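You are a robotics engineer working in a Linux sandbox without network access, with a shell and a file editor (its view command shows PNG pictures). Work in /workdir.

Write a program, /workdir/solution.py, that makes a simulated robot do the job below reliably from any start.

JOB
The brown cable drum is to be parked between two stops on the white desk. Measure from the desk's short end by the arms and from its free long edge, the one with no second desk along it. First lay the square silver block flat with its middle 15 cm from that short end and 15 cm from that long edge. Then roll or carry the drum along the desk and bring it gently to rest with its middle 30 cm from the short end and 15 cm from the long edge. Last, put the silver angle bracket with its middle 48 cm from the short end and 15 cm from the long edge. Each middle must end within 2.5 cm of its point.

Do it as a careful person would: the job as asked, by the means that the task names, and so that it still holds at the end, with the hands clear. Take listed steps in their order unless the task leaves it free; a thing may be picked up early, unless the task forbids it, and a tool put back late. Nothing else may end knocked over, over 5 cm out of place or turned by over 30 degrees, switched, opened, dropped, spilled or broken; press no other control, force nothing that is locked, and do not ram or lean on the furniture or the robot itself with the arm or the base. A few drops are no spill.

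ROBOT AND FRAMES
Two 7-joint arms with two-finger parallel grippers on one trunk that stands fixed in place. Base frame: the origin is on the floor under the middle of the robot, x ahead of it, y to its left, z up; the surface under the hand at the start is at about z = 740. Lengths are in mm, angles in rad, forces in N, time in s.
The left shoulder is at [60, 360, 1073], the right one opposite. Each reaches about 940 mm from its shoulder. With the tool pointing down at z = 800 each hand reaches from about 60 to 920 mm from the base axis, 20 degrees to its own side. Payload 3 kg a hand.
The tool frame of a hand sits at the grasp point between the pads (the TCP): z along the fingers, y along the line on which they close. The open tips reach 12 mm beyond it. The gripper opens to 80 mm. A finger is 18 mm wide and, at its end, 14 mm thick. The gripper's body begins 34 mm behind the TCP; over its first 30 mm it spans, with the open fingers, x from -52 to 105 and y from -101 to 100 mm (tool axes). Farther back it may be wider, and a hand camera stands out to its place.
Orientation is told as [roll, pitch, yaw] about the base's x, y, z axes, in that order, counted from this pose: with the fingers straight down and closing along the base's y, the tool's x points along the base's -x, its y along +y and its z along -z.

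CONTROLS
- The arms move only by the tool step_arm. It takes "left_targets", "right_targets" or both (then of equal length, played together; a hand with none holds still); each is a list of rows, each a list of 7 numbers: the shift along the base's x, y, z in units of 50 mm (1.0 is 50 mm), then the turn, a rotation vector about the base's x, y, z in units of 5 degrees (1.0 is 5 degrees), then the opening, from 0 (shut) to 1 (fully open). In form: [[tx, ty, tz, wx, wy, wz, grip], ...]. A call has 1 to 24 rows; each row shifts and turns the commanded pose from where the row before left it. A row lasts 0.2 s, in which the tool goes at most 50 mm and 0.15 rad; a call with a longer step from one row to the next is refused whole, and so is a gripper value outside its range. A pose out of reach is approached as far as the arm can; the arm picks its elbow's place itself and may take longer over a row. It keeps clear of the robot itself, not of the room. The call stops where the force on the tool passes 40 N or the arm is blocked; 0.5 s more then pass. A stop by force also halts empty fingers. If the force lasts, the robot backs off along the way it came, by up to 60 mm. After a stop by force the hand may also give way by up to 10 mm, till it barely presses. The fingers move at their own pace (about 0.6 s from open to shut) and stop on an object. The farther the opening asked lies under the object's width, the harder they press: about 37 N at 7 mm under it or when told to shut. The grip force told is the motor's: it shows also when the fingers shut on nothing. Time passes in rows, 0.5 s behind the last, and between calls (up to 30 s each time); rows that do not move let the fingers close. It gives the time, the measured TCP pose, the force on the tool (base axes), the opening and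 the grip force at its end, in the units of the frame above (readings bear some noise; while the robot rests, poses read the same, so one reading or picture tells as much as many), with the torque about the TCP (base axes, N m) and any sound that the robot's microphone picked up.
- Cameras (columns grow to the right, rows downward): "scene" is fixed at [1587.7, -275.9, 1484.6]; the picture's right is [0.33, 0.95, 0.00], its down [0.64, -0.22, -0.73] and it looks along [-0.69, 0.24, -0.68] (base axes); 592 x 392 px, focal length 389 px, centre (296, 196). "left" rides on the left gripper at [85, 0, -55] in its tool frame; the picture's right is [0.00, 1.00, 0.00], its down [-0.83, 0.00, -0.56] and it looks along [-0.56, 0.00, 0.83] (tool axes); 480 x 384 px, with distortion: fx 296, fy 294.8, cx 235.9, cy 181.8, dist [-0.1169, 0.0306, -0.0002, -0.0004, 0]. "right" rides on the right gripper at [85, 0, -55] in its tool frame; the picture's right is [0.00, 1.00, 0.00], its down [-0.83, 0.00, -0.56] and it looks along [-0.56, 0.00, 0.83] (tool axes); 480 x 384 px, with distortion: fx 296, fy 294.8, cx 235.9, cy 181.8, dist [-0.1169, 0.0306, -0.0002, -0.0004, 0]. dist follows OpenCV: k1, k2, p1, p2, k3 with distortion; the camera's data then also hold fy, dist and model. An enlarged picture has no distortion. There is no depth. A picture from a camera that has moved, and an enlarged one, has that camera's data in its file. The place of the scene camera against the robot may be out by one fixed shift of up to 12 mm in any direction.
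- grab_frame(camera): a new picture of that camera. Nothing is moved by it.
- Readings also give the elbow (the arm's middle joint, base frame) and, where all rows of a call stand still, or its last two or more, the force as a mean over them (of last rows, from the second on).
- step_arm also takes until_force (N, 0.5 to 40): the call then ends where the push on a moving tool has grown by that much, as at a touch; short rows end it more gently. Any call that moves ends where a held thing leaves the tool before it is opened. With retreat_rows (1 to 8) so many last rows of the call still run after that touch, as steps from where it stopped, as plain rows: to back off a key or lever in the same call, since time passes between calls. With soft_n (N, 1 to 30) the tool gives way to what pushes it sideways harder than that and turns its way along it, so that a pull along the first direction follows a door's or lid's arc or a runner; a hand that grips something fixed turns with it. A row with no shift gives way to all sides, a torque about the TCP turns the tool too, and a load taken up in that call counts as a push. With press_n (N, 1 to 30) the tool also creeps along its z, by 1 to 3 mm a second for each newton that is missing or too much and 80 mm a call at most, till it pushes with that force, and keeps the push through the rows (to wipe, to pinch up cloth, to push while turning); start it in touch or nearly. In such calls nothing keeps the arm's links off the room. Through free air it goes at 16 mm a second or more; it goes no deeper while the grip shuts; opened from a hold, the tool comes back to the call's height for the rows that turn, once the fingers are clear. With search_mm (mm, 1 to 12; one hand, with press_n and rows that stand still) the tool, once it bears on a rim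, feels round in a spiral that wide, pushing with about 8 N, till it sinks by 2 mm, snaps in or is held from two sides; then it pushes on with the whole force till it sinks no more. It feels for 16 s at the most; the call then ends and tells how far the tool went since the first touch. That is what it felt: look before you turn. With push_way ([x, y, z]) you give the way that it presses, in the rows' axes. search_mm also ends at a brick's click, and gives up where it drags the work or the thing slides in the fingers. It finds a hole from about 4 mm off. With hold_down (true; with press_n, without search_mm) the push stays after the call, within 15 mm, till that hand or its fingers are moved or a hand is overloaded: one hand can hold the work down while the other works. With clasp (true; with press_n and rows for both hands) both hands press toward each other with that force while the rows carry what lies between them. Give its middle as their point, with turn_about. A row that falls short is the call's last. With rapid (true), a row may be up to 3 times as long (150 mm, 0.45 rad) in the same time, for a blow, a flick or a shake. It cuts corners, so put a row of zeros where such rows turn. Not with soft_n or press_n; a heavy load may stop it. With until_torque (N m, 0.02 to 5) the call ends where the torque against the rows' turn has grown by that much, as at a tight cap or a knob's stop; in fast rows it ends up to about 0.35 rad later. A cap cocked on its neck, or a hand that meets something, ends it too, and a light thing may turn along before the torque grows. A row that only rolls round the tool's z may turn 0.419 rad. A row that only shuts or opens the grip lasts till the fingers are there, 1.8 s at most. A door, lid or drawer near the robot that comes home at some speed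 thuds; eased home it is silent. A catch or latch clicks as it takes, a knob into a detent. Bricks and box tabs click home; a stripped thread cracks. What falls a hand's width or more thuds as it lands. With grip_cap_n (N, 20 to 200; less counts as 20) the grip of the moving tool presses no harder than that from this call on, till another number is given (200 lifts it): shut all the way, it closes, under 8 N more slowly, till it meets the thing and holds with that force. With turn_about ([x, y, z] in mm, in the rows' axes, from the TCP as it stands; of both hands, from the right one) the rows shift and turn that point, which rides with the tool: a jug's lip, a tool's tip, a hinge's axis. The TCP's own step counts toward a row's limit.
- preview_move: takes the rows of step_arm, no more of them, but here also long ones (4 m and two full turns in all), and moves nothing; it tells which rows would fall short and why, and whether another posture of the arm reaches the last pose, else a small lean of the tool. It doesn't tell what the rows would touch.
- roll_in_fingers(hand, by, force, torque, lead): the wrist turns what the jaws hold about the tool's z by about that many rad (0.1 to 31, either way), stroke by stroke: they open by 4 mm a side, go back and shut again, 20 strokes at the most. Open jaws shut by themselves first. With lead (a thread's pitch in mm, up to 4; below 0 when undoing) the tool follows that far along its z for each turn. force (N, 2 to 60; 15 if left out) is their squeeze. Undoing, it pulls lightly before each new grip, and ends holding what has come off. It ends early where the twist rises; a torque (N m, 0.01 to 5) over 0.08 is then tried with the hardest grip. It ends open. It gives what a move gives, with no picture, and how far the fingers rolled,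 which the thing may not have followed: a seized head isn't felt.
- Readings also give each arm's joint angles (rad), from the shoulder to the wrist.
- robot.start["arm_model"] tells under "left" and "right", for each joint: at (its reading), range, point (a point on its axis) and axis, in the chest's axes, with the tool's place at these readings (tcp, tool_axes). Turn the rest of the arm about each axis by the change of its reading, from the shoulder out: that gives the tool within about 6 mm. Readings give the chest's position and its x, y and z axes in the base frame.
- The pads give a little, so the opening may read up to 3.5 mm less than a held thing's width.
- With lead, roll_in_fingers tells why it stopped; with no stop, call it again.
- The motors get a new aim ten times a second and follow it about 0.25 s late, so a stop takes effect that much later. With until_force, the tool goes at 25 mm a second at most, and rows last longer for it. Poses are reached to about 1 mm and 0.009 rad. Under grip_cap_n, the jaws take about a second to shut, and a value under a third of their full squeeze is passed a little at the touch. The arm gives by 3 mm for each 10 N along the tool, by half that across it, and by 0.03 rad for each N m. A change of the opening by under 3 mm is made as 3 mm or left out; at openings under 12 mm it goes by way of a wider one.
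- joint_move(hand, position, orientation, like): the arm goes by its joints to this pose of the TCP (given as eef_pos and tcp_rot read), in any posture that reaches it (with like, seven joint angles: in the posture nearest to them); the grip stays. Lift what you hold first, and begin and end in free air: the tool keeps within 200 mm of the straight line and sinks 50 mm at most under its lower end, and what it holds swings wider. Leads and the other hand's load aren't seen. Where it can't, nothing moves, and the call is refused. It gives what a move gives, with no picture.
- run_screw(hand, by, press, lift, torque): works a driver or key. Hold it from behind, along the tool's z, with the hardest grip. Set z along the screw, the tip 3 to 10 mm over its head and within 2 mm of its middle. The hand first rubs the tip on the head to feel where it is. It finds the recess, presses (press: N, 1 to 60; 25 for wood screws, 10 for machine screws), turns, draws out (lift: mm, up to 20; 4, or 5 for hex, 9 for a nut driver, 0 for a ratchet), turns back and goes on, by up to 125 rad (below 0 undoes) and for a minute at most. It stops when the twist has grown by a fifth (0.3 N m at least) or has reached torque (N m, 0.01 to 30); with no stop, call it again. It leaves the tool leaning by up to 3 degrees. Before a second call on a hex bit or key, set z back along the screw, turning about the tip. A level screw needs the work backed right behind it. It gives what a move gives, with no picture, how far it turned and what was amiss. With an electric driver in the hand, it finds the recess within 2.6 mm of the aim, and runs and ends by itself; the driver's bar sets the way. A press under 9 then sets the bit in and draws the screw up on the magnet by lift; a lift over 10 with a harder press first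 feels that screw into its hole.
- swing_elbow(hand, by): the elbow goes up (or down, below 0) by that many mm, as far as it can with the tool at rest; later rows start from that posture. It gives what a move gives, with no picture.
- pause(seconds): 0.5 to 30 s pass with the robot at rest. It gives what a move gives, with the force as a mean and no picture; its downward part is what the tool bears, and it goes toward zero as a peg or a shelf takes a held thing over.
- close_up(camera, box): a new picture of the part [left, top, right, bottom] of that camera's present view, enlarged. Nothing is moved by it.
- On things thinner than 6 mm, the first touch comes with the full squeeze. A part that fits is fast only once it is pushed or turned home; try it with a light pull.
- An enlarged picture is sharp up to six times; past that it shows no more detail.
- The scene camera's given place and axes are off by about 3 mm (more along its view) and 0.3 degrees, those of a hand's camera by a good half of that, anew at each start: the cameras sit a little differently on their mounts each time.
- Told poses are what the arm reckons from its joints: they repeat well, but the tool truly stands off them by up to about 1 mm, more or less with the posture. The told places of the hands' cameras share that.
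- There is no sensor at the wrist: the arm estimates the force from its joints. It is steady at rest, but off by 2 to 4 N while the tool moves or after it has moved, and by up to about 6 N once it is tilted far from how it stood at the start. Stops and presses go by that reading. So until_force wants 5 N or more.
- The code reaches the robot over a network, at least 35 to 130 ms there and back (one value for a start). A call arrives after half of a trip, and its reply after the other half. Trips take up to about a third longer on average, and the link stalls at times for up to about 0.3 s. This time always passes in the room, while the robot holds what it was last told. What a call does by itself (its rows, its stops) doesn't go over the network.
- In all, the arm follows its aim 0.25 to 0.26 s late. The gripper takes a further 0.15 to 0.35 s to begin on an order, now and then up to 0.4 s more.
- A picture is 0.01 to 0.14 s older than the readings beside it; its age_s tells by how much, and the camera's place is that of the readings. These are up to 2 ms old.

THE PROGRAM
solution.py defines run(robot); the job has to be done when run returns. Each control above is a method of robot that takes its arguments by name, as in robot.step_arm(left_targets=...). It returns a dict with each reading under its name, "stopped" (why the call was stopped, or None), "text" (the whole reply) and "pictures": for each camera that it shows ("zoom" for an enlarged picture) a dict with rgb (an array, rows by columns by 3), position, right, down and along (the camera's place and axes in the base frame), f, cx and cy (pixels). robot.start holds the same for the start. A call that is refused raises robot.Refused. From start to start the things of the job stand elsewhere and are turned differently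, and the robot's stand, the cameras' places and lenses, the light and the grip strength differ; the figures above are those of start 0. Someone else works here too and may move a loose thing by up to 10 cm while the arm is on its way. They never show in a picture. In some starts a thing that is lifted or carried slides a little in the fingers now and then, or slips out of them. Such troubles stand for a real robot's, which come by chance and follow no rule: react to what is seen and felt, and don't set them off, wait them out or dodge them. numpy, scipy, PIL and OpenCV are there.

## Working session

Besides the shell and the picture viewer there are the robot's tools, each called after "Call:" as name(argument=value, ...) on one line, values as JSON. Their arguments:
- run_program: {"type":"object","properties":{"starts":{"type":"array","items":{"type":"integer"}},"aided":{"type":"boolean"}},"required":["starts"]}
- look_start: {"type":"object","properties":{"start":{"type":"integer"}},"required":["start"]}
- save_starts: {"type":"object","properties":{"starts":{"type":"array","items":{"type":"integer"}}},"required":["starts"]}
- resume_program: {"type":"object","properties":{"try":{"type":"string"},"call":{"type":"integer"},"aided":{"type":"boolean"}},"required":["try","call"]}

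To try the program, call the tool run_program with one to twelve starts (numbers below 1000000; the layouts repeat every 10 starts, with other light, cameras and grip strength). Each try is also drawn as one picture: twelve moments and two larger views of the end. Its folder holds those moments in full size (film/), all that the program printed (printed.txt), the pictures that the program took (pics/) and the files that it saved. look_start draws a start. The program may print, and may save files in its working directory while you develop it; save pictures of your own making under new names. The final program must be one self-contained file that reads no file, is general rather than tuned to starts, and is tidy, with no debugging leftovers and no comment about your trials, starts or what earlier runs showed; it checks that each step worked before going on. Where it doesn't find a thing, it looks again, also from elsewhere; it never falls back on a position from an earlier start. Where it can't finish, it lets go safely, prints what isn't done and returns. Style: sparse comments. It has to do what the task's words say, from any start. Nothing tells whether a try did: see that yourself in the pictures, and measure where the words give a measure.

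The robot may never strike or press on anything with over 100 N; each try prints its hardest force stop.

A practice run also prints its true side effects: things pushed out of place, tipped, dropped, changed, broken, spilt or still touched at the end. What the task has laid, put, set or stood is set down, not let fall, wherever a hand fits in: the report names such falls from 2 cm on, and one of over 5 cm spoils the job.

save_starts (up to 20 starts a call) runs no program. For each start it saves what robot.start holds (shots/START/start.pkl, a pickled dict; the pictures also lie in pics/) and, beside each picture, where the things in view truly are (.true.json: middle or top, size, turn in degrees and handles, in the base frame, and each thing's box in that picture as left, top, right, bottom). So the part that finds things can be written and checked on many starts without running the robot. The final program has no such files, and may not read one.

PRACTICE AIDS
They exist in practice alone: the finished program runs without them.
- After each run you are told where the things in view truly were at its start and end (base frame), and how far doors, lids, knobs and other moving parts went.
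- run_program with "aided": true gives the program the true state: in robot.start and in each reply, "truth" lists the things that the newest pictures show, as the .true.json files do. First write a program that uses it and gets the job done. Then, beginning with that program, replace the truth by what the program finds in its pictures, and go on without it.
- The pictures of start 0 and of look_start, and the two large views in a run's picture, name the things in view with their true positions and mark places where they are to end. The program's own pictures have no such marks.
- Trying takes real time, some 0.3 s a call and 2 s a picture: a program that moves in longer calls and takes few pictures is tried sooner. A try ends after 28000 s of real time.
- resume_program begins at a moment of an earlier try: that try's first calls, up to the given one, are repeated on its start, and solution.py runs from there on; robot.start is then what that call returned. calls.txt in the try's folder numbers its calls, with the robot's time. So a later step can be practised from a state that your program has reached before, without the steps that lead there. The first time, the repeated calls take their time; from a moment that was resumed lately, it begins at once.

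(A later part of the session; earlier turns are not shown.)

Call:
run_program(starts=[4002,4004,4016,4017,4018,4019,4011,4013], aided=true)

```text
start 4002: the program ran to its end; ended at 306 s after 186 calls; force stops 0; side effects: none; picture: runs/029_start4002/film.png
truly, at the start (base frame, mm): motor mount block middle [571.0, 15.0, 748.0], turned 46.0 degrees; white desk top [700.0, -250.0, 740.0], turned 0.0 degrees; cable drum middle [617.0, -363.0, 838.0], turned 0.0 degrees; angle bracket middle [861.0, -183.0, 765.0], turned -62.0 degrees; nylon gear middle [383.0, -300.0, 747.0], turned 0.0 degrees
truly, at the end (base frame, mm): motor mount block middle [364.0, -48.0, 748.0], turned 105.0 degrees; white desk top [700.0, -250.0, 740.0], turned 0.0 degrees; cable drum middle [510.0, -51.0, 838.0], turned -1.0 degrees; angle bracket middle [694.0, -51.0, 765.0], turned 120.0 degrees; nylon gear middle [383.0, -300.0, 747.0], turned 0.0 degrees
The block stands 1 mm from its point.
The drum stands 1 mm from its point.
Looking again: a move was stopped (stopped in row 17 (right hand): the arm was blocked; the commanded pose is now the measured one).
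Looking again: the fingers did not get round the bracket.
The bracket stands 2 mm from its point.
The drum stands 18 mm from its point.
Done.

start 4004: the program ran to its end; ended at 270 s after 138 calls; force stops 0; side effects: none; picture: runs/029_start4004/film.png
truly, at the start (base frame, mm): motor mount block middle [456.0, -18.0, 748.0], turned -159.0 degrees; white desk top [700.0, -200.0, 740.0], turned 0.0 degrees; cable drum middle [642.0, -28.0, 838.0], turned 0.0 degrees; angle bracket middle [779.0, 115.0, 765.0], turned 62.0 degrees; nylon gear middle [450.0, -185.0, 747.0], turned 0.0 degrees
truly, at the end (base frame, mm): motor mount block middle [358.0, 2.0, 748.0], turned 179.0 degrees; white desk top [700.0, -200.0, 740.0], turned 0.0 degrees; cable drum middle [513.0, 1.0, 838.0], turned 0.0 degrees; angle bracket middle [686.0, 2.0, 765.0], turned 180.0 degrees
Looking again: the block is no longer where it was.
The drum stands 222 mm from its point.
The block stands 1 mm from its point.
The drum stands 1 mm from its point.
The bracket stands 0 mm from its point.
Done.

start 4016: the program ran to its end; ended at 149 s after 85 calls; force stops 0; side effects: none; picture: runs/029_start4016/film.png
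truly, at the start (base frame, mm): motor mount block middle [802.0, -78.0, 748.0], turned -56.0 degrees; white desk top [900.0, 0.0, 740.0], turned 90.0 degrees; cable drum middle [853.0, 101.0, 838.0], turned 90.0 degrees; angle bracket middle [747.0, 328.0, 765.0], turned -35.0 degrees
truly, at the end (base frame, mm): motor mount block middle [694.0, -338.0, 748.0], turned -76.0 degrees; white desk top [900.0, 0.0, 740.0], turned 90.0 degrees; cable drum middle [694.0, -187.0, 838.0], turned 90.0 degrees; angle bracket middle [693.0, -6.0, 765.0], turned -104.0 degrees
The block stands 2 mm from its point.
The drum stands 1 mm from its point.
The bracket stands 1 mm from its point.
Done.

start 4017: the program ran to its end; ended at 160 s after 95 calls; force stops 0; side effects: none; picture: runs/029_start4017/film.png
truly, at the start (base frame, mm): motor mount block middle [688.0, -245.0, 748.0], turned 67.0 degrees; white desk top [900.0, 0.0, 740.0], turned 90.0 degrees; cable drum middle [779.0, -78.0, 838.0], turned 90.0 degrees; angle bracket middle [743.0, 400.0, 765.0], turned -51.0 degrees
truly, at the end (base frame, mm): motor mount block middle [697.0, -331.0, 748.0], turned 105.0 degrees; white desk top [900.0, 0.0, 740.0], turned 90.0 degrees; cable drum middle [697.0, -184.0, 838.0], turned 90.0 degrees; angle bracket middle [699.0, -6.0, 765.0], turned -106.0 degrees
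Looking again: the block is no longer where it was.
The block stands 6 mm from its point.
The drum stands 1 mm from its point.
The bracket stands 1 mm from its point.
Done.

start 4018: the program ran to its end; ended at 172 s after 103 calls; force stops 0; side effects: none; picture: runs/029_start4018/film.png
truly, at the start (base frame, mm): motor mount block middle [539.0, -56.0, 748.0], turned -100.0 degrees; white desk top [700.0, -200.0, 740.0], turned 0.0 degrees; cable drum middle [750.0, -64.0, 838.0], turned 0.0 degrees; angle bracket middle [756.0, 20.0, 765.0], turned 126.0 degrees; nylon gear middle [360.0, -250.0, 747.0], turned 0.0 degrees
truly, at the end (base frame, mm): motor mount block middle [364.0, 0.0, 748.0], turned -105.0 degrees; white desk top [700.0, -200.0, 740.0], turned 0.0 degrees; cable drum middle [516.0, 4.0, 838.0], turned 0.0 degrees; angle bracket middle [694.0, 4.0, 765.0], turned 60.0 degrees
Looking again: the block is no longer where it was.
The block stands 4 mm from its point.
The drum stands 3 mm from its point.
The bracket stands 1 mm from its point.
Done.

start 4019: the program ran to its end; ended at 212 s after 129 calls; force stops 0; side effects: none; picture: runs/029_start4019/film.png
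truly, at the start (base frame, mm): motor mount block middle [580.0, -188.0, 748.0], turned -170.0 degrees; white desk top [700.0, -150.0, 740.0], turned 0.0 degrees; cable drum middle [828.0, -380.0, 838.0], turned 0.0 degrees; angle bracket middle [650.0, -109.0, 765.0], turned 64.0 degrees; nylon gear middle [450.0, -338.0, 747.0], turned 0.0 degrees
truly, at the end (base frame, mm): motor mount block middle [366.0, 53.0, 748.0], turned 165.0 degrees; white desk top [700.0, -150.0, 740.0], turned 0.0 degrees; cable drum middle [515.0, 54.0, 838.0], turned 0.0 degrees; angle bracket middle [692.0, 54.0, 765.0], turned 120.0 degrees; nylon gear middle [450.0, -338.0, 747.0], turned 0.0 degrees
Looking again: a move was stopped (stopped in row 3 (left hand): the held thing left the tool; the commanded pose is now the measured one).
Looking again: the block is no longer where it was.
The block stands 4 mm from its point.
The drum stands 2 mm from its point.
The bracket stands 2 mm from its point.
Done.

start 4011: the program ran to its end; ended at 151 s after 84 calls; force stops 0; side effects: none; picture: runs/029_start4011/film.png
truly, at the start (base frame, mm): motor mount block middle [693.0, -136.0, 748.0], turned -47.0 degrees; white desk top [900.0, 0.0, 740.0], turned 90.0 degrees; cable drum middle [725.0, 66.0, 838.0], turned 90.0 degrees; angle bracket middle [670.0, 335.0, 765.0], turned -46.0 degrees
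truly, at the end (base frame, mm): motor mount block middle [693.0, -342.0, 748.0], turned -105.0 degrees; white desk top [900.0, 0.0, 740.0], turned 90.0 degrees; cable drum middle [695.0, -188.0, 840.0], turned 90.0 degrees; angle bracket middle [696.0, -12.0, 765.0], turned -105.0 degrees
The block stands 1 mm from its point.
The drum stands 2 mm from its point.
The bracket stands 4 mm from its point.
Done.

start 4013: the program ran to its end; ended at 148 s after 85 calls; force stops 0; side effects: none; picture: runs/029_start4013/film.png
truly, at the start (base frame, mm): motor mount block middle [598.0, 86.0, 748.0], turned 60.0 degrees; white desk top [900.0, 0.0, 740.0], turned 90.0 degrees; cable drum middle [845.0, 146.0, 838.0], turned 90.0 degrees; angle bracket middle [690.0, 242.0, 765.0], turned 159.0 degrees
truly, at the end (base frame, mm): motor mount block middle [696.0, -338.0, 748.0], turned -17.0 degrees; white desk top [900.0, 0.0, 740.0], turned 90.0 degrees; cable drum middle [701.0, -185.0, 840.0], turned 90.0 degrees; angle bracket middle [697.0, -8.0, 765.0], turned 162.0 degrees
The block stands 2 mm from its point.
The drum stands 3 mm from its point.
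The bracket stands 1 mm from its point.
Done.
```

```bash
cd /workdir && for r in runs/029_*; do echo $r; grep -E "PLAN (bracket|block)" $r/notes.txt | cut -c1-125 | uniq | head -6; done
```

```text
runs/029_start4002
  PLAN block right open=78 pick=[576.0, 15.0, 757.0] [0.0, 40.0, -29.0] place=[366.0, -48.0, 757.0] [0.0, 40.0, 15.0] via=[] 
  PLAN bracket right open=36 pick=[836.0, -194.0, 779.0] [0.0, 50.0, 120.0] place=[713.0, -38.0, 779.0] [0.0, 50.0, -60.0] vi
  PLAN bracket right open=36 pick=[837.0, -196.0, 779.0] [0.0, 50.0, 117.0] place=[713.0, -38.0, 779.0] [0.0, 50.0, -60.0] vi
  PLAN bracket right open=36 pick=[836.0, -195.0, 779.0] [0.0, 50.0, 118.0] place=[713.0, -38.0, 779.0] [0.0, 50.0, -60.0] vi
runs/029_start4004
  PLAN block right open=66 pick=[450.0, -14.0, 757.0] [0.0, 40.0, 111.0] place=[359.0, 6.0, 757.0] [0.0, 40.0, 90.0] via=[] c
  PLAN block left open=66 pick=[527.0, -39.0, 757.0] [0.0, 40.0, -157.0] place=[356.0, 2.0, 757.0] [0.0, 40.0, -180.0] via=[]
  PLAN bracket left open=36 pick=[796.0, 105.0, 767.0] [0.0, -10.0, 62.0] place=[689.0, 25.0, 767.0] [0.0, -10.0, -180.0] via
runs/029_start4011
  PLAN block right open=78 pick=[691.0, -140.0, 757.0] [0.0, 40.0, -62.0] place=[692.0, -344.0, 757.0] [0.0, 40.0, -105.0] vi
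  PLAN bracket left open=56 pick=[655.0, 318.0, 779.0] [0.0, 60.0, -137.0] place=[670.0, -5.0, 779.0] [0.0, 60.0, -195.0] via
runs/029_start4013
  PLAN block right open=78 pick=[601.0, 83.0, 757.0] [0.0, 40.0, -45.0] place=[696.0, -340.0, 757.0] [0.0, 40.0, -105.0] via=
  PLAN bracket left open=56 pick=[696.0, 262.0, 779.0] [0.0, 60.0, 70.0] place=[704.0, 16.0, 779.0] [0.0, 60.0, 75.0] via=[] 
runs/029_start4016
  PLAN block right open=78 pick=[800.0, -83.0, 757.0] [0.0, 40.0, -86.0] place=[693.0, -341.0, 757.0] [0.0, 40.0, -105.0] via
  PLAN bracket left open=56 pick=[730.0, 311.0, 779.0] [0.0, 60.0, -125.0] place=[672.0, -1.0, 779.0] [0.0, 60.0, -195.0] via
runs/029_start4017
  PLAN block right open=78 pick=[687.0, -247.0, 757.0] [0.0, 40.0, -84.0] place=[699.0, -338.0, 757.0] [0.0, 40.0, -60.0] via
  PLAN block right open=78 pick=[714.0, -306.0, 757.0] [0.0, 40.0, -93.0] place=[698.0, -339.0, 757.0] [0.0, 40.0, -75.0] via
  PLAN bracket left open=56 pick=[726.0, 386.0, 779.0] [0.0, 60.0, -141.0] place=[674.0, 1.0, 779.0] [0.0, 60.0, -195.0] via=
runs/029_start4018
  PLAN block left open=78 pick=[540.0, -59.0, 757.0] [0.0, 40.0, -116.0] place=[364.0, 1.0, 757.0] [0.0, 40.0, -105.0] via=[]
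  PLAN block right open=78 pick=[495.0, -26.0, 757.0] [0.0, 40.0, 65.0] place=[366.0, 8.0, 757.0] [0.0, 40.0, 75.0] via=[] co
  PLAN bracket left open=36 pick=[777.0, 33.0, 779.0] [0.0, -35.0, -57.0] place=[715.0, -7.0, 779.0] [0.0, -35.0, -120.0] via
runs/029_start4019
  PLAN block left open=78 pick=[576.0, -187.0, 757.0] [0.0, 40.0, -154.0] place=[358.0, 52.0, 757.0] [0.0, 40.0, -165.0] via=
  PLAN block right open=78 pick=[578.0, -193.0, 757.0] [0.0, 40.0, -69.0] place=[366.0, 52.0, 757.0] [0.0, 40.0, -15.0] via=[
  PLAN block right open=78 pick=[592.0, -238.0, 757.0] [0.0, 40.0, 21.0] place=[366.0, 52.0, 757.0] [0.0, 40.0, -15.0] via=[]
  PLAN bracket right open=36 pick=[670.0, -117.0, 779.0] [0.0, -35.0, 65.0] place=[712.0, 66.0, 779.0] [0.0, -35.0, 120.0] vi
```

```bash
cd /workdir && awk '/PLAN bracket/{f=1} f' runs/029_start4002/notes.txt | grep -vE "grab_frame|close_up|reach=(105|40)" | cut -c1-215 | head -70
```

```text
  PLAN bracket right open=36 pick=[836.0, -194.0, 779.0] [0.0, 50.0, 120.0] place=[713.0, -38.0, 779.0] [0.0, 50.0, -60.0] via=[[642.0, -248.0, 804.0], [642.0, -178.0, 804.0]] cost=6.0 clutter=[[385.0, -300.0]] corn
[62] t=95.1 right n=13 [666, -105, 1010] [0, 6, 60] F=[-1.0, 0.8, -0.7] w=36.5 g=0.1 q=[0.0, 0.5, 0.5, 1.6, -0.3, 1.2, -0.5]  stop=None
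[63] t=98.2 right n=13 [814, -157, 999] [0, 0, 120] F=[-2.0, 0.2, 0.2] w=36.5 g=0.1 q=[0.0, 1.0, 0.6, 0.8, -0.5, 1.4, -1.7]  stop=None
    fit cable drum n=1 reach=63 at [512.0, -48.0] -> [515.3, -48.2] yaw=-1 score=0.86 err=[0.3, -1.2] dyaw=-0.1 z=840.0 tilt=0
    fit angle bracket n=1 reach=30 at [857.0, -182.0] -> [861.0, -184.2] yaw=28 score=0.83 err=[0.0, -1.2] dyaw=-0.3 z=765.0 tilt=0
[66] t=102.9 right n=17 [816, -158, 824] [0, 50, 120] F=[-2.6, 0.5, 2.0] w=36.5 g=0.1 q=[0.3, 1.1, 0.2, 1.1, -1.2, 1.2, -1.1]  stop=stopped in row 17 (right hand): the arm was blocked; the commanded pose is now the 
>>> Looking again: a move was stopped (stopped in row 17 (right hand): the arm was blocked; the commanded pose is now the measured one).
[67] t=104.9 right n=7 [816, -158, 1000] [0, 50, 120] F=[-2.9, 1.3, 1.1] w=36.5 g=0.0 q=[0.3, 0.8, 0.2, 1.1, -1.1, 1.3, -1.3]  stop=None
[68] t=108.0 left n=13 [414, 390, 1165] [0, 13, 0] F=[1.0, 0.9, 1.3] w=79.9 g=0.0 q=[0.1, -0.5, -0.2, 2.3, -0.1, 1.6, 0.0] | right n=13 [623, -229, 1090] [0, 38, 60] F=[0.3, 1.2, 0.2] w=36.5 g=0.1 q=[0.2, 0.4, 0.2, 
[69] t=111.2 left n=13 [430, 300, 1180] [0, 25, 0] F=[2.1, 2.3, 1.4] w=79.9 g=0.0 q=[0.2, -0.3, -0.1, 2.1, 0.0, 1.8, 0.1] | right n=13 [430, -300, 1180] [0, 25, 0] F=[0.5, 0.2, 0.1] w=36.5 g=0.0 q=[0.1, -0.3, 0.1, 2
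[72] t=113.3 left n=7 [600, 250, 1149] [0, 6, 0] F=[-2.5, 1.4, 1.8] w=79.9 g=0.1 q=[0.2, 0.0, -0.0, 1.8, 0.0, 1.4, 0.2] | right n=7 [600, -250, 1150] [0, 6, 0] F=[0.4, 1.2, 0.6] w=36.5 g=0.1 q=[0.1, 0.0, 0.1, 1.8, 0
[76] t=117.6 left n=11 [399, 480, 1151] [0, 0, 0] F=[1.4, -0.5, 1.1] w=79.9 g=0.1 q=[0.0, -0.7, -0.3, 2.5, -0.2, 1.3, -0.2]  stop=None
[77] t=120.0 right n=9 [485, -55, 1120] [0, 11, 0] F=[-1.0, -0.1, -1.1] w=36.5 g=0.0 q=[0.3, -0.0, 0.3, 1.9, 0.1, 1.4, 0.6]  stop=None
[80] t=123.3 right n=7 [306, -55, 1120] [0, 12, 0] F=[-0.6, 0.2, -2.3] w=36.5 g=0.0 q=[0.4, -0.5, 0.4, 2.4, 0.3, 1.4, 0.6]  stop=None
[82] t=127.5 right n=14 [653, -188, 1120] [0, -8, 0] F=[-2.3, 1.2, -0.5] w=36.5 g=0.1 q=[0.1, 0.1, 0.2, 1.8, -0.1, 1.1, 0.3]  stop=None
  PLAN bracket right open=36 pick=[837.0, -196.0, 779.0] [0.0, 50.0, 117.0] place=[713.0, -38.0, 779.0] [0.0, 50.0, -60.0] via=[[836.0, -249.0, 804.0], [642.0, -248.0, 804.0], [642.0, -178.0, 804.0]] cost=5.9 clutte
[84] t=131.7 right n=13 [734, -173, 1060] [0, -5, 59] F=[-2.5, 2.2, 0.5] w=36.5 g=0.2 q=[0.0, 0.5, 0.3, 1.5, -0.1, 1.1, -0.7]  stop=None
[85] t=134.9 right n=13 [815, -159, 1000] [-1, -1, 117] F=[-1.6, 0.5, -0.7] w=36.5 g=0.0 q=[0.1, 0.9, 0.4, 0.9, -0.3, 1.4, -1.7]  stop=None
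    fit cable drum n=1 reach=63 at [513.0, -48.0] -> [516.5, -49.3] yaw=-1 score=0.81 err=[1.5, -2.3] dyaw=-0.1 z=838.0 tilt=0
    fit angle bracket n=1 reach=30 at [858.0, -185.0] -> [860.1, -184.2] yaw=28 score=0.85 err=[-0.9, -1.2] dyaw=0.1 z=765.0 tilt=0
[88] t=139.7 right n=18 [818, -158, 816] [0, 50, 117] F=[-2.6, 2.3, 0.9] w=36.5 g=0.0 q=[0.4, 1.2, -0.0, 1.0, -0.9, 1.2, -1.1]  stop=None
    fit angle bracket n=1 reach=30 at [860.0, -184.0] -> [861.5, -185.9] yaw=28 score=0.78 err=[0.5, -2.9] dyaw=0.1 z=765.0 tilt=0
[90] t=141.1 right n=2 [822, -160, 817] [-1, 50, 118] F=[-2.0, 3.4, 0.2] w=36.5 g=0.0 q=[0.4, 1.2, -0.0, 1.0, -1.0, 1.1, -1.1]  stop=None
[91] t=142.7 right n=6 [828, -171, 807] [0, 50, 118] F=[-4.1, 2.3, 1.6] w=36.5 g=0.1 q=[0.4, 1.2, -0.0, 1.0, -1.0, 1.1, -1.1] 10 stop=stopped in row 3 (right hand): the arm was blocked; the commanded pose is now the
>>> Looking again: the fingers did not get round the bracket.
[92] t=144.5 right n=6 [808, -133, 843] [0, 50, 118] F=[-0.7, 1.6, 1.2] w=36.5 g=0.0 q=[0.5, 1.1, -0.0, 1.0, -0.9, 1.2, -1.1]  stop=None
[93] t=146.2 right n=6 [808, -134, 999] [0, 50, 118] F=[-2.7, 2.8, 0.7] w=36.5 g=0.0 q=[0.5, 0.9, -0.0, 1.1, -0.9, 1.3, -1.3]  stop=None
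[94] t=149.4 left n=13 [414, 390, 1165] [0, 13, 0] F=[0.9, 3.0, 1.9] w=79.9 g=0.1 q=[0.1, -0.5, -0.1, 2.3, -0.1, 1.6, -0.0] | right n=13 [619, -217, 1090] [0, 38, 59] F=[1.0, 1.1, 0.8] w=36.5 g=0.1 q=[0.4, 0.4, -0.0
[95] t=152.5 left n=13 [430, 300, 1180] [0, 25, 0] F=[1.8, 1.4, 3.0] w=79.9 g=0.0 q=[0.2, -0.3, -0.0, 2.1, 0.0, 1.8, 0.1] | right n=13 [430, -299, 1180] [0, 25, 0] F=[0.0, -0.3, -0.8] w=36.5 g=0.0 q=[0.3, -0.3, -0.1
[98] t=154.7 left n=7 [601, 250, 1150] [0, 6, 0] F=[-2.2, 0.0, 1.1] w=79.9 g=0.0 q=[0.2, 0.0, 0.0, 1.8, 0.0, 1.4, 0.2] | right n=7 [600, -251, 1150] [0, 6, 0] F=[-0.6, 1.2, -1.8] w=36.5 g=0.1 q=[0.3, 0.0, -0.1, 1.8,
[102] t=159.0 left n=11 [399, 481, 1150] [0, 0, 0] F=[1.2, 0.1, 1.4] w=79.9 g=0.1 q=[-0.0, -0.7, -0.2, 2.5, -0.1, 1.3, -0.2]  stop=None
[103] t=161.4 right n=9 [476, -58, 1120] [0, 11, -1] F=[-0.4, 0.9, 0.3] w=36.5 g=0.0 q=[0.5, -0.0, 0.1, 2.0, 0.1, 1.4, 0.6]  stop=None
[106] t=164.8 right n=7 [306, -60, 1120] [0, 12, 0] F=[0.4, -0.2, 0.8] w=36.5 g=0.1 q=[0.6, -0.4, 0.2, 2.4, 0.2, 1.4, 0.7]  stop=None
[108] t=168.8 right n=13 [644, -182, 1120] [0, -8, 0] F=[-1.4, 1.4, -0.6] w=36.5 g=0.1 q=[0.3, 0.1, 0.0, 1.9, -0.0, 1.0, 0.3]  stop=None
  PLAN bracket right open=36 pick=[836.0, -195.0, 779.0] [0.0, 50.0, 118.0] place=[713.0, -38.0, 779.0] [0.0, 50.0, -60.0] via=[[782.0, -249.0, 804.0], [642.0, -248.0, 804.0], [642.0, -178.0, 804.0]] cost=8.1 clutte
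[110] t=173.0 right n=13 [729, -170, 1060] [0, -4, 59] F=[-1.2, -0.8, 0.2] w=36.5 g=0.1 q=[0.2, 0.4, 0.0, 1.5, 0.0, 1.1, -0.8]  stop=None
[111] t=176.2 right n=13 [814, -158, 1000] [0, 0, 118] F=[-2.2, 0.8, -1.0] w=36.5 g=0.1 q=[0.2, 0.9, 0.2, 0.9, -0.1, 1.4, -1.8]  stop=None
    fit cable drum n=1 reach=63 at [505.0, -51.0] -> [510.5, -51.6] yaw=167 score=0.87 err=[3.5, -2.6] dyaw=-0.1 z=838.0 tilt=0
    fit angle bracket n=1 reach=30 at [857.0, -184.0] -> [860.5, -184.5] yaw=28 score=0.84 err=[-0.5, -1.5] dyaw=0.1 z=765.0 tilt=0
[114] t=180.8 right n=17 [819, -158, 822] [-1, 50, 117] F=[-2.9, 1.3, 1.2] w=36.5 g=0.0 q=[0.5, 1.1, -0.2, 1.0, -0.8, 1.1, -1.2]  stop=None
    fit angle bracket n=1 reach=30 at [861.0, -185.0] -> [860.9, -185.9] yaw=30 score=0.81 err=[-0.1, -2.9] dyaw=2.0 z=765.0 tilt=0
[116] t=182.2 right n=2 [817, -161, 808] [1, 50, 121] F=[-2.1, 1.8, 1.1] w=36.5 g=0.1 q=[0.5, 1.1, -0.2, 1.1, -0.8, 1.0, -1.2]  stop=None
[117] t=184.9 right n=5 [840, -198, 779] [0, 50, 120] F=[-1.6, 1.9, 0.0] w=36.5 g=0.0 q=[0.5, 1.3, -0.2, 1.0, -0.8, 1.0, -1.2] 10 stop=None
[118] t=186.6 right n=4 [840, -198, 778] [0, 50, 120] F=[-1.9, 1.5, -0.2] w=2.4 g=42.8 q=[0.5, 1.3, -0.2, 1.0, -0.8, 1.0, -1.2]  stop=None
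[119] t=187.8 right n=3 [840, -198, 803] [0, 50, 120] F=[-0.9, 1.7, 0.9] w=2.4 g=43.1 q=[0.5, 1.2, -0.2, 1.0, -0.8, 1.0, -1.2]  stop=None
[120] t=189.9 right n=8 [783, -248, 804] [1, 50, 119] F=[-1.8, 2.7, 1.8] w=2.4 g=43.2 q=[0.5, 1.0, -0.3, 1.5, -0.9, 0.9, -1.0]  stop=None
[121] t=193.1 right n=13 [747, -248, 805] [0, 50, 96] F=[-2.7, 1.3, 1.4] w=2.4 g=42.9 q=[0.5, 1.0, -0.2, 1.3, -0.7, 1.2, -0.9]  stop=None
[122] t=196.3 right n=13 [711, -248, 805] [0, 50, 73] F=[-0.7, 1.1, -0.4] w=2.4 g=43.6 q=[0.5, 1.1, -0.2, 1.2, -0.5, 1.5, -0.8]  stop=None
[123] t=201.6 right n=24 [642, -248, 804] [0, 50, 29] F=[1.6, 1.2, 0.4] w=2.4 g=43.3 q=[0.4, 1.1, -0.2, 1.0, -0.1, 1.8, -0.3]  stop=None
[124] t=205.6 right n=17 [642, -224, 805] [0, 50, -1] F=[1.4, -0.6, -1.3] w=2.4 g=42.6 q=[0.2, 1.2, -0.1, 0.9, 0.3, 1.9, 0.1]  stop=None
[125] t=209.5 right n=17 [642, -202, 805] [0, 50, -31] F=[1.9, -1.3, -1.6] w=2.4 g=42.7 q=[0.2, 1.0, -0.2, 1.3, 0.6, 1.7, 0.4]  stop=None
[126] t=213.5 right n=17 [642, -178, 804] [0, 50, -61] F=[1.4, -0.9, -2.1] w=2.4 g=43.2 q=[0.2, 0.8, -0.1, 1.6, 0.9, 1.3, 0.6]  stop=None
[127] t=217.0 right n=15 [712, -38, 804] [0, 50, -60] F=[0.0, -0.1, -1.8] w=2.4 g=43.1 q=[0.3, 1.1, -0.1, 1.1, 0.9, 1.4, 0.9]  stop=None
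[128] t=220.2 right n=16 [713, -38, 778] [0, 50, -60] F=[-0.6, 0.1, -1.1] w=2.4 g=43.2 q=[0.3, 1.2, -0.0, 1.1, 0.9, 1.3, 0.9] 6 stop=stopped in row 13 (right hand): the force on the tool changed by as much as was as
[129] t=222.4 right n=4 [713, -38, 778] [0, 50, -60] F=[-0.6, 0.1, -1.7] w=36.5 g=0.0 q=[0.3, 1.2, -0.0, 1.1, 0.9, 1.3, 0.9]  stop=None
[130] t=224.1 right n=6 [734, -75, 813] [0, 50, -60] F=[0.9, -0.2, -1.0] w=36.5 g=0.1 q=[0.2, 1.1, -0.1, 1.0, 0.9, 1.4, 0.9]  stop=None
    fit angle bracket n=1 reach=30 at [692.0, -50.0] -> [690.6, -50.2] yaw=210 score=0.84 err=[-3.4, 0.8] dyaw=-0.0 z=765.0 tilt=0
>>> The bracket stands 2 mm from its point.
    fit angle bracket n=1 reach=30 at [691.0, -50.0] -> [690.2, -49.8] yaw=210 score=0.78 err=[-3.8, 1.2] dyaw=-0.0 z=765.0 tilt=0
[133] t=227.0 right n=7 [733, -74, 1000] [0, 50, -60] F=[1.2, -1.1, -1.9] w=36.5 g=0.1 q=[0.2, 0.9, -0.0, 1.0, 0.8, 1.6, 1.1]  stop=None
[134] t=229.4 right n=9 [504, -55, 1020] [0, 12, -45] F=[0.4, 0.4, -1.0] w=36.5 g=0.1 q=[0.7, 0.1, -0.1, 2.1, 0.2, 1.0, 1.2]  stop=None
    fit cable drum n=1 reach=63 at [505.0, -51.0] -> [451.7, -43.6] yaw=167 score=0.92 err=[-2.3, 0.4] dyaw=-0.1 z=840.0 tilt=18
[136] t=232.8 right n=13 [156, -56, 1120] [0, -9, 0] F=[0.0, 0.6, -0.5] w=36.5 g=0.1 q=[1.0, -0.8, 0.3, 2.7, 0.0, 1.2, 1.2]  stop=None
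    fit motor mount block n=1 reach=30 at [361.0, -49.0] -> [361.0, -49.6] yaw=15 score=0.89 err=[-3.0, -1.6] dyaw=-0.0 z=748.0 tilt=0
  PLAN drum left open=80 pick=[452.0, -44.0, 909.0] [0.0, 0.0, -13.0] place=[512.0, -49.0, 909.0] [0.0, 0.0, -0.0] via=[] cost=0.1 clutter=[[385.0, -299.0]] corner=[209.1, 108.8] yaw=-0.2
[138] t=237.2 right n=18 [400, -481, 1150] [0, 0, 0] F=[-0.8, 1.9, -0.1] w=36.5 g=0.1 q=[0.7, -1.0, -0.8, 2.4, -0.6, 1.5, 0.3]  stop=None
[139] swing_elbow {'hand': 'right', 'by': 300} -> q=[-0.2, -0.6, -0.1, 2.5, -0.1, 1.3, -0.3] [400.3, -479.2, 1150.2] stop=None
[140] t=243.7 left n=20 [452, -45, 1000] [0, 0, -13] F=[0.6, 1.6, 1.4] w=79.9 g=0.2 q=[0.4, 0.1, 0.4, 2.1, -0.1, 0.9, 0.6]  stop=None
    fit cable drum n=1 reach=63 at [452.0, -44.0] -> [452.0, -42.9] yaw=167 score=0.84 err=[-2.0, 1.1] dyaw=-0.1 z=840.0 tilt=18
[142] t=244.9 left n=2 [451, -43, 964] [0, 0, -13] F=[-0.2, 0.0, 3.6] w=79.9 g=0.1 q=[0.4, 0.2, 0.4, 2.1, -0.1, 0.8, 0.6]  stop=None
```

View /workdir/runs/029_start4002/film.png

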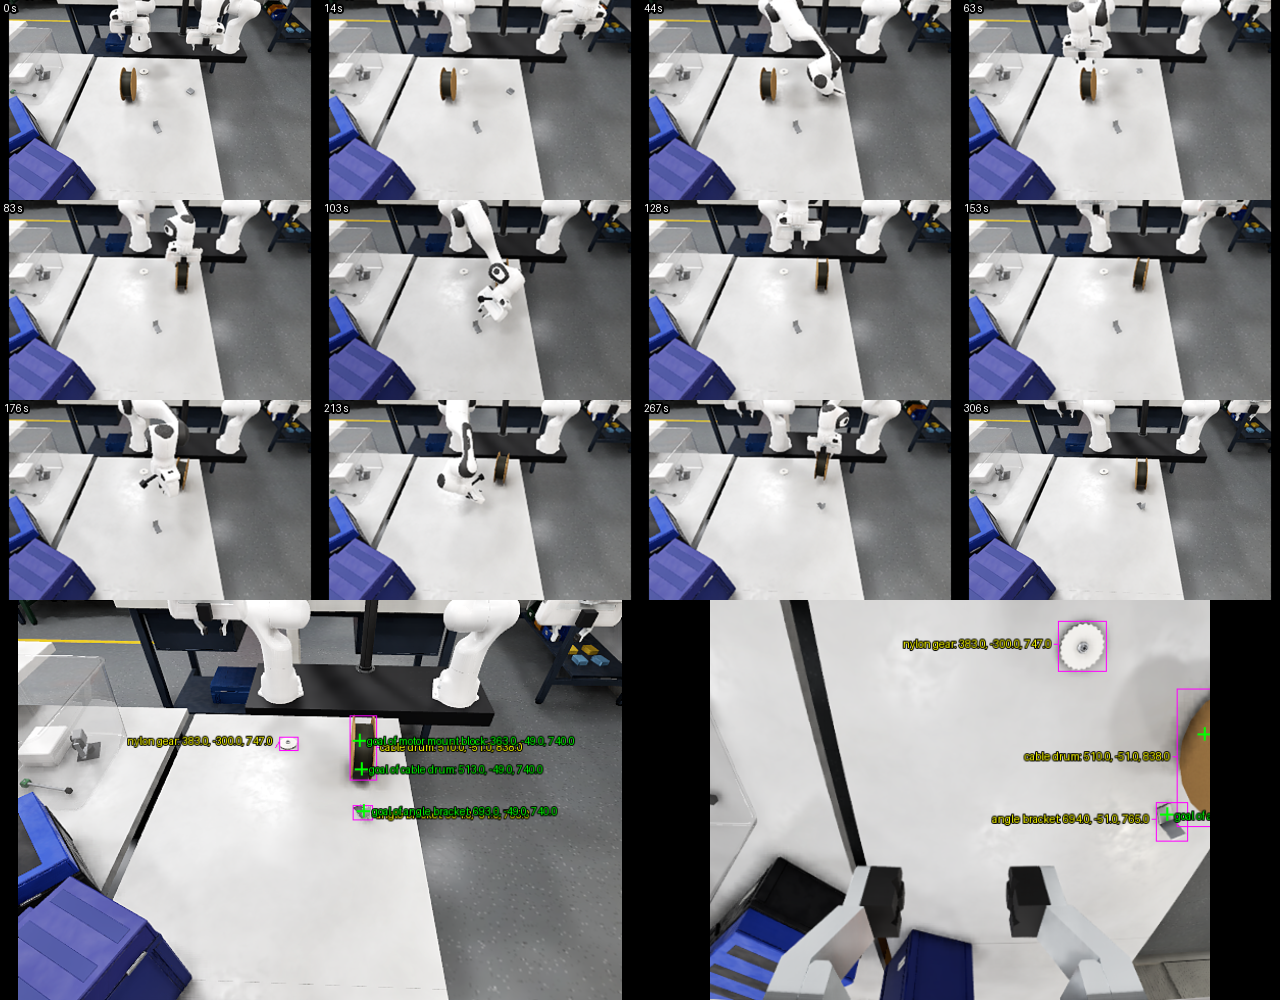

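```bash
cd /workdir/dev && cat build.sh && ./build.sh && wc -l /workdir/solution.py && cat p1_geom.py p3_arm.py
```

```text
#!/bin/bash
cd /workdir/dev
cat p1_geom.py p2_vision.py p2b_find.py p3_arm.py p4_plan.py p5_rig.py p6_job.py > ../solution.py
[ "$1" = dbg ] && cat dbg_tail.py >> ../solution.py
python -c "import ast;ast.parse(open('/workdir/solution.py').read())" && wc -l ../solution.py
1311 ../solution.py
1311 /workdir/solution.py
"""Park the cable drum between the silver block and the angle bracket on the white desk."""
import heapq
import itertools
from dataclasses import dataclass, replace

import cv2
import numpy as np
from scipy import ndimage
from scipy.spatial.transform import Rotation

DESK_Z = 740.0
GOALS = {"block": (150, 150), "drum": (300, 150), "bracket": (480, 150)}  # from short end, long edge
TOLERANCE = 25.0
HANDS = ("left", "right")
UP = np.array([0.0, 0.0, 1.0])
TOOL_DOWN = np.diag([-1.0, 1.0, -1.0])


class Trouble(Exception):
    """A step did not work out."""


# ---------------------------------------------------------------- geometry
# A pose is [x, y, z, roll, pitch, yaw]; most functions also take arrays of poses.

def norm(v):
    return np.linalg.norm(v, axis=-1)


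def unit(v):
    return v / np.maximum(norm(v), 1e-9)[..., None]


def dot(a, b):
    return np.sum(a * b, axis=-1)


def wrap(angle, period=2 * np.pi):
    return (angle + period / 2) % period - period / 2


def grid(*axes):
    return np.stack(np.meshgrid(*axes, indexing="ij"), -1).reshape(-1, len(axes)).astype(float)


def heading(yaw):
    return np.stack([np.cos(yaw), np.sin(yaw)], -1)


def turned(points, yaw):
    c, s = np.cos(yaw), np.sin(yaw)
    x, y, z = np.moveaxis(np.asarray(points, float), -1, 0)
    return np.stack(np.broadcast_arrays(c * x - s * y, s * x + c * y, z), -1)


def tool_axes(pose):
    turns = Rotation.from_euler("xyz", pose.reshape(-1, 6)[:, 3:]).as_matrix()
    return turns.reshape(pose.shape[:-1] + (3, 3)) @ TOOL_DOWN


def from_tool(pose, points):
    return pose[..., None, :3] + points @ np.swapaxes(tool_axes(pose), -1, -2)


def to_tool(pose, points):
    return (points - pose[..., None, :3]) @ tool_axes(pose)


def raised(pose, height):
    return pose + np.array([0, 0, height, 0, 0, 0.0])


def levelled(pose):
    return pose * (1, 1, 1, 0, 0, 1)


def backed_off(pose, distance):
    """The pose drawn back along the fingers, within the upright plane between the pads."""
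    pose = pose.copy()
    pose[..., :3] -= distance * tool_axes(pose * (1, 1, 1, 0, 1, 1))[..., 2]
    return pose


def between(start, end, count):
    return start + np.multiply.outer(np.linspace(0, 1, count), end - start)


def travel(start, end):
    """Length of a move, with a turn counted as the way of the hand's rim."""
    step = end - start
    return norm(step[..., :3]) + 110 * norm(step[..., 3:])


def box_corners(box):
    return grid(*np.transpose(box))


def box_skin(box, spacing):
    lo, hi = np.array(box, float)
    points = grid(*[np.linspace(a, b, int(np.ceil((b - a) / spacing)) + 1) for a, b in zip(lo, hi)])
    return points[(np.isclose(points, lo) | np.isclose(points, hi)).any(1)]


def box_distance(points, box):
    lo, hi = np.array(box, float)
    gap = np.maximum(lo - points, points - hi)
    return norm(np.maximum(gap, 0)) + np.minimum(gap.max(-1), 0)


# ---------------------------------------------------------------- the things
# Own frames: the origin is on the desk under the thing's middle, z is up.

class BoxShape:
    """A part made of boxes. It looks the same again after a turn by `period`."""

    channel, search_step, search_reach = "grey", 2.5, 30

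    def __init__(self, boxes, period):
        self.boxes, self.period = np.array(boxes, float), period
        self.skin = np.vstack([box_skin(box, 15) for box in self.boxes])
        self.height = self.skin[:, 2].max()
        self.radius = norm(self.skin[:, :2]).max()
        self.points, self.tangents = self._edges()

    def distance(self, points):
        return np.min([box_distance(points, box) for box in self.boxes], 0)

    def _edges(self):
        points, tangents = [], []
        for box in self.boxes:
            for a, b in itertools.combinations(box_corners(box), 2):
                if np.count_nonzero(a != b) == 1 and norm(b - a) > 5:
                    n = int(round(norm(b - a) / 5))
                    points += list(a + np.outer((np.arange(n) + 0.5) / n, b - a))
                    tangents += [unit(b - a)] * n
        points, first = np.unique(np.round(points, 3), axis=0, return_index=True)
        return points, np.array(tangents)[first]

    def shown(self, eye):
        """Weight of each edge point as seen from `eye`: 0 if hidden, less where it meets the desk."""
        way = eye - self.points
        way = np.where(np.abs(way) < 1e-6, 1e-6, way)
        weight = np.where(self.points[:, 2] < 0.5, 0.3, 1.0)
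        for lo, hi in self.boxes:
            a, b = (lo + 0.05 - self.points) / way, (hi - 0.05 - self.points) / way
            enter, leave = np.minimum(a, b).max(1), np.maximum(a, b).min(1)
            weight = weight * ~((enter < leave) & (leave > 0))
        return weight


class DrumShape:
    """Two flanges on a core, standing on their rims; it rolls along its own x."""

    channel, search_step, search_reach, period = "brown", 7.0, 63, np.pi
    radius, core, half_width, flange, height = 98.0, 74.0, 31.5, 4.0, 196.0

    def __init__(self):
        inner = self.half_width - self.flange
        angle, y = grid(np.arange(40) * np.pi / 20, (-self.half_width, -inner, inner, self.half_width)).T
        self.outward = np.stack([np.cos(angle), 0 * y, np.sin(angle)], 1)
        self.inside = np.abs(y) == inner
        self.facing = np.outer(np.sign(y) * np.where(self.inside, -1, 1), (0, 1, 0))
        self.tangents = np.cross(self.outward, (0, 1, 0))
        self.points = self.radius * self.outward + np.outer(y, (0, 1, 0)) + self.radius * UP
        self.skin = np.vstack([k * self.radius * self.outward[::m] + np.outer(y[::m], (0, 1, 0))
                               for k, m in ((1, 1), (0.6, 3))]) + self.radius * UP

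    def distance(self, points):
        gap = np.stack([np.hypot(points[..., 0], points[..., 2] - self.radius) - self.radius,
                        np.abs(points[..., 1]) - self.half_width], -1)
        return norm(np.maximum(gap, 0)) + np.minimum(gap.max(-1), 0)

    def shown(self, eye):
        """The flanges' outlines, less what the other flange and the core cover."""
        way = eye - self.points
        outline = dot(way, self.outward) * dot(way, self.facing) < 0
        other = -np.sign(self.points[:, 1]) * self.half_width
        share = (other - self.points[:, 1]) / np.where(np.abs(way[:, 1]) < 1e-6, 1e-6, way[:, 1])
        crossing = self.points + share[:, None] * way
        covered = (np.hypot(crossing[:, 0], crossing[:, 2] - self.radius) < self.radius) & (share < 1)
        through_core = dot(unit(way * (1, 0, 1)), self.outward) < -np.sqrt(1 - (self.core / self.radius) ** 2)
        return 1.0 * (outline & ~(covered & (share > 0)) & ~(through_core & self.inside))


BLOCK = BoxShape([[(-19.3, -19.3, 0), (19.3, 19.3, 16)]], np.pi / 2)
BRACKET = BoxShape([[(-25, -15, 0), (25, 15, 3)], [(-25, -15, 3), (-22, 15, 50)]], 2 * np.pi)
DRUM = DrumShape()
OTHER = BoxShape([[(-32, -32, 0), (32, 32, 22)]], np.pi / 2)  # stands in for whatever else lies about
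SHAPES = {"block": BLOCK, "drum": DRUM, "bracket": BRACKET}


@dataclass(frozen=True)
class Thing:
    shape: object
    x: float
    y: float
    yaw: float = 0.0
    score: float = 0.0
    doubt: float = np.inf  # how far off the place may be

    @property
    def xy(self):
        return np.array([self.x, self.y])

    @property
    def foot(self):
        return np.array([self.x, self.y, DESK_Z])

    @property
    def middle(self):
        return self.foot + self.shape.height / 2 * UP

    def to_world(self, points):
        return turned(points, self.yaw) + self.foot

    def to_own(self, points):
        return turned(points - self.foot, -self.yaw)

    def skin(self):
        return self.to_world(self.shape.skin)

    def distance(self, points):
        return self.shape.distance(self.to_own(points))

    def turn_from(self, other):
        return wrap(self.yaw - other.yaw, self.shape.period)

    def stands_as(self, other, slack):
        return norm(self.xy - other.xy) < max(slack, 8) and abs(self.turn_from(other)) < 0.15


# ---------------------------------------------------------------- the arms

CRUISE_Z = DESK_Z + 260  # an empty hand passes over the drum at this height
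PARK = np.array([400, 480, DESK_Z + 410, 0, 0, 0])  # of the left hand; the right one mirrors it
HAND_BOXES = [  # tool frame: palm, side housing, camera, flange
    [(-32, -102, -102), (32, 102, -34)],
    [(-52, -35, -100), (-32, 35, -34)],
    [(32, -25, -105), (105, 25, -34)],
    [(-44, -92, -165), (44, 92, -100)],
]
HAND_SKIN = np.vstack([box_skin(box, 26) for box in HAND_BOXES])


def finger_boxes(opening):
    half = opening / 2
    parts = [((-9, half, -10), (9, half + 14, 12)), ((-11, half + 4, -34), (11, half + 27, -10))]
    return [np.sort(np.array(part) * (1, side, 1), 0) for side in (1, -1) for part in parts]


def finger_skin(opening):
    return np.vstack([box_skin(box, 14) for box in finger_boxes(opening)])


class Arm:
    """Reach and outline of one arm, taken with its elbow up."""

    STRETCH_MARGIN = 9.0

    def __init__(self, hand, start):
        model = start["arm_model"][hand]
        points, axes = np.array(model["point"]), np.array(model["axis"])
        self.hand, self.side = hand, 1 if hand == "left" else -1
        self.shoulder = start["chest position"] + points[0] @ np.array(start["chest axes"])
        self.upper, self.fore = norm(points[3] - points[0]), norm(points[5] - points[3])
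        self.fore_kink = np.arccos(abs(dot(axes[4], unit(points[5] - points[3]))))
        back = (points[5] - model["tcp"]) @ np.transpose(model["tool_axes"])
        self.wrist_offset, self.wrist_height = np.hypot(*back[:2]), abs(back[2])
        self.ranges = np.array(model["range"])

    def posture(self, poses):
        """Elbow, wrist and hub (where the wrist meets the tool's axis), stretch left, joints in range."""
        axes = tool_axes(poses)
        tool_z = axes[..., 2]
        hub = poses[..., :3] - self.wrist_height * tool_z
        forearm = unit(hub - self.shoulder)
        for _ in range(4):
            back = unit(dot(forearm, tool_z)[..., None] * tool_z - forearm)
            wrist = hub + self.wrist_offset * back
            span, line = norm(wrist - self.shoulder), unit(wrist - self.shoulder)
            above = unit(UP - line[..., 2:] * line)
            along = np.minimum((span ** 2 + self.upper ** 2 - self.fore ** 2) / (2 * span), self.upper)
            rise = np.sqrt(np.maximum(self.upper ** 2 - along ** 2, 0))
            elbow = self.shoulder + along[..., None] * line + rise[..., None] * above
            dip = (np.arctan2(rise, span - along) + self.fore_kink)[..., None]
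            forearm = np.cos(dip) * line - np.sin(dip) * above
        bend = np.arccos(np.clip(dot(forearm, tool_z), -1, 1))
        twist = np.arctan2(dot(np.cross(axes[..., 0], back), tool_z), dot(axes[..., 0], back))
        twist = self.side * (poses[..., 5] + wrap(twist - poses[..., 5]))
        within = ((bend > 0.15) & (bend < self.ranges[5, 1] - 0.4) & (span > 300)
                  & (twist > self.ranges[6, 0] + 0.25) & (twist < self.ranges[6, 1] - 0.25))
        return elbow, wrist, hub, self.upper + self.fore - self.STRETCH_MARGIN - span, within

    def room(self, poses):
        """How far the arm could still stretch; negative where the pose is not to be had."""
        *_, room, within = self.posture(poses)
        apart = norm(poses[..., :2] - PARK[:2] * (1, -self.side)) > 300
        return np.where(within & apart, room, -1.0)

    def drawn_in(self, poses):
        """The poses, moved towards the shoulder as far as it takes to reach them."""
        poses = poses.copy()
        short = np.maximum(4 - self.posture(poses)[3], 0)
        poses[..., :2] += 1.2 * short[..., None] * unit(self.shoulder[:2] - poses[..., :2])
        return poses

    def above(self, poses):
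        return self.drawn_in(np.maximum(poses, [-np.inf, -np.inf, CRUISE_Z] + [-np.inf] * 3))

    def links(self, poses):
        """Balls (middles, radii) that hold the wrist and the forearm."""
        elbow, wrist, hub, *_ = self.posture(poses)
        across = unit(np.cross(wrist - hub, tool_axes(poses)[..., 2]))
        middles = [hub, wrist, wrist + 45 * across, wrist - 45 * across]
        middles += [wrist + share * (elbow - wrist) for share in (0.15, 0.3, 0.5, 0.75, 1.0)]
        return np.stack(middles, -2), np.array([62, 62, 58, 58, 75, 75, 75, 75, 85.0])

    def clearance(self, poses, opening, obstacles, load=()):
        """Least distance (up to 40 mm) of arm, hand and load from the obstacles, and of the hand from the desk."""
        points = from_tool(poses, np.vstack([HAND_SKIN, finger_skin(opening), np.reshape(load, (-1, 3))]))
        middles, radii = self.links(poses)
        least = np.minimum(points[:, :len(HAND_SKIN), 2].min(1) - DESK_Z + 5, 40)
        for thing in obstacles:
            near = ((np.abs(points[..., :2] - thing.xy).max(-1) < thing.shape.radius + 45)
                    & (points[..., 2] < DESK_Z + thing.shape.height + 40))
            np.minimum.at(least, np.nonzero(near)[0], thing.distance(points[near]))
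            least = np.minimum(least, (thing.distance(middles) - radii).min(1))
        return least
```

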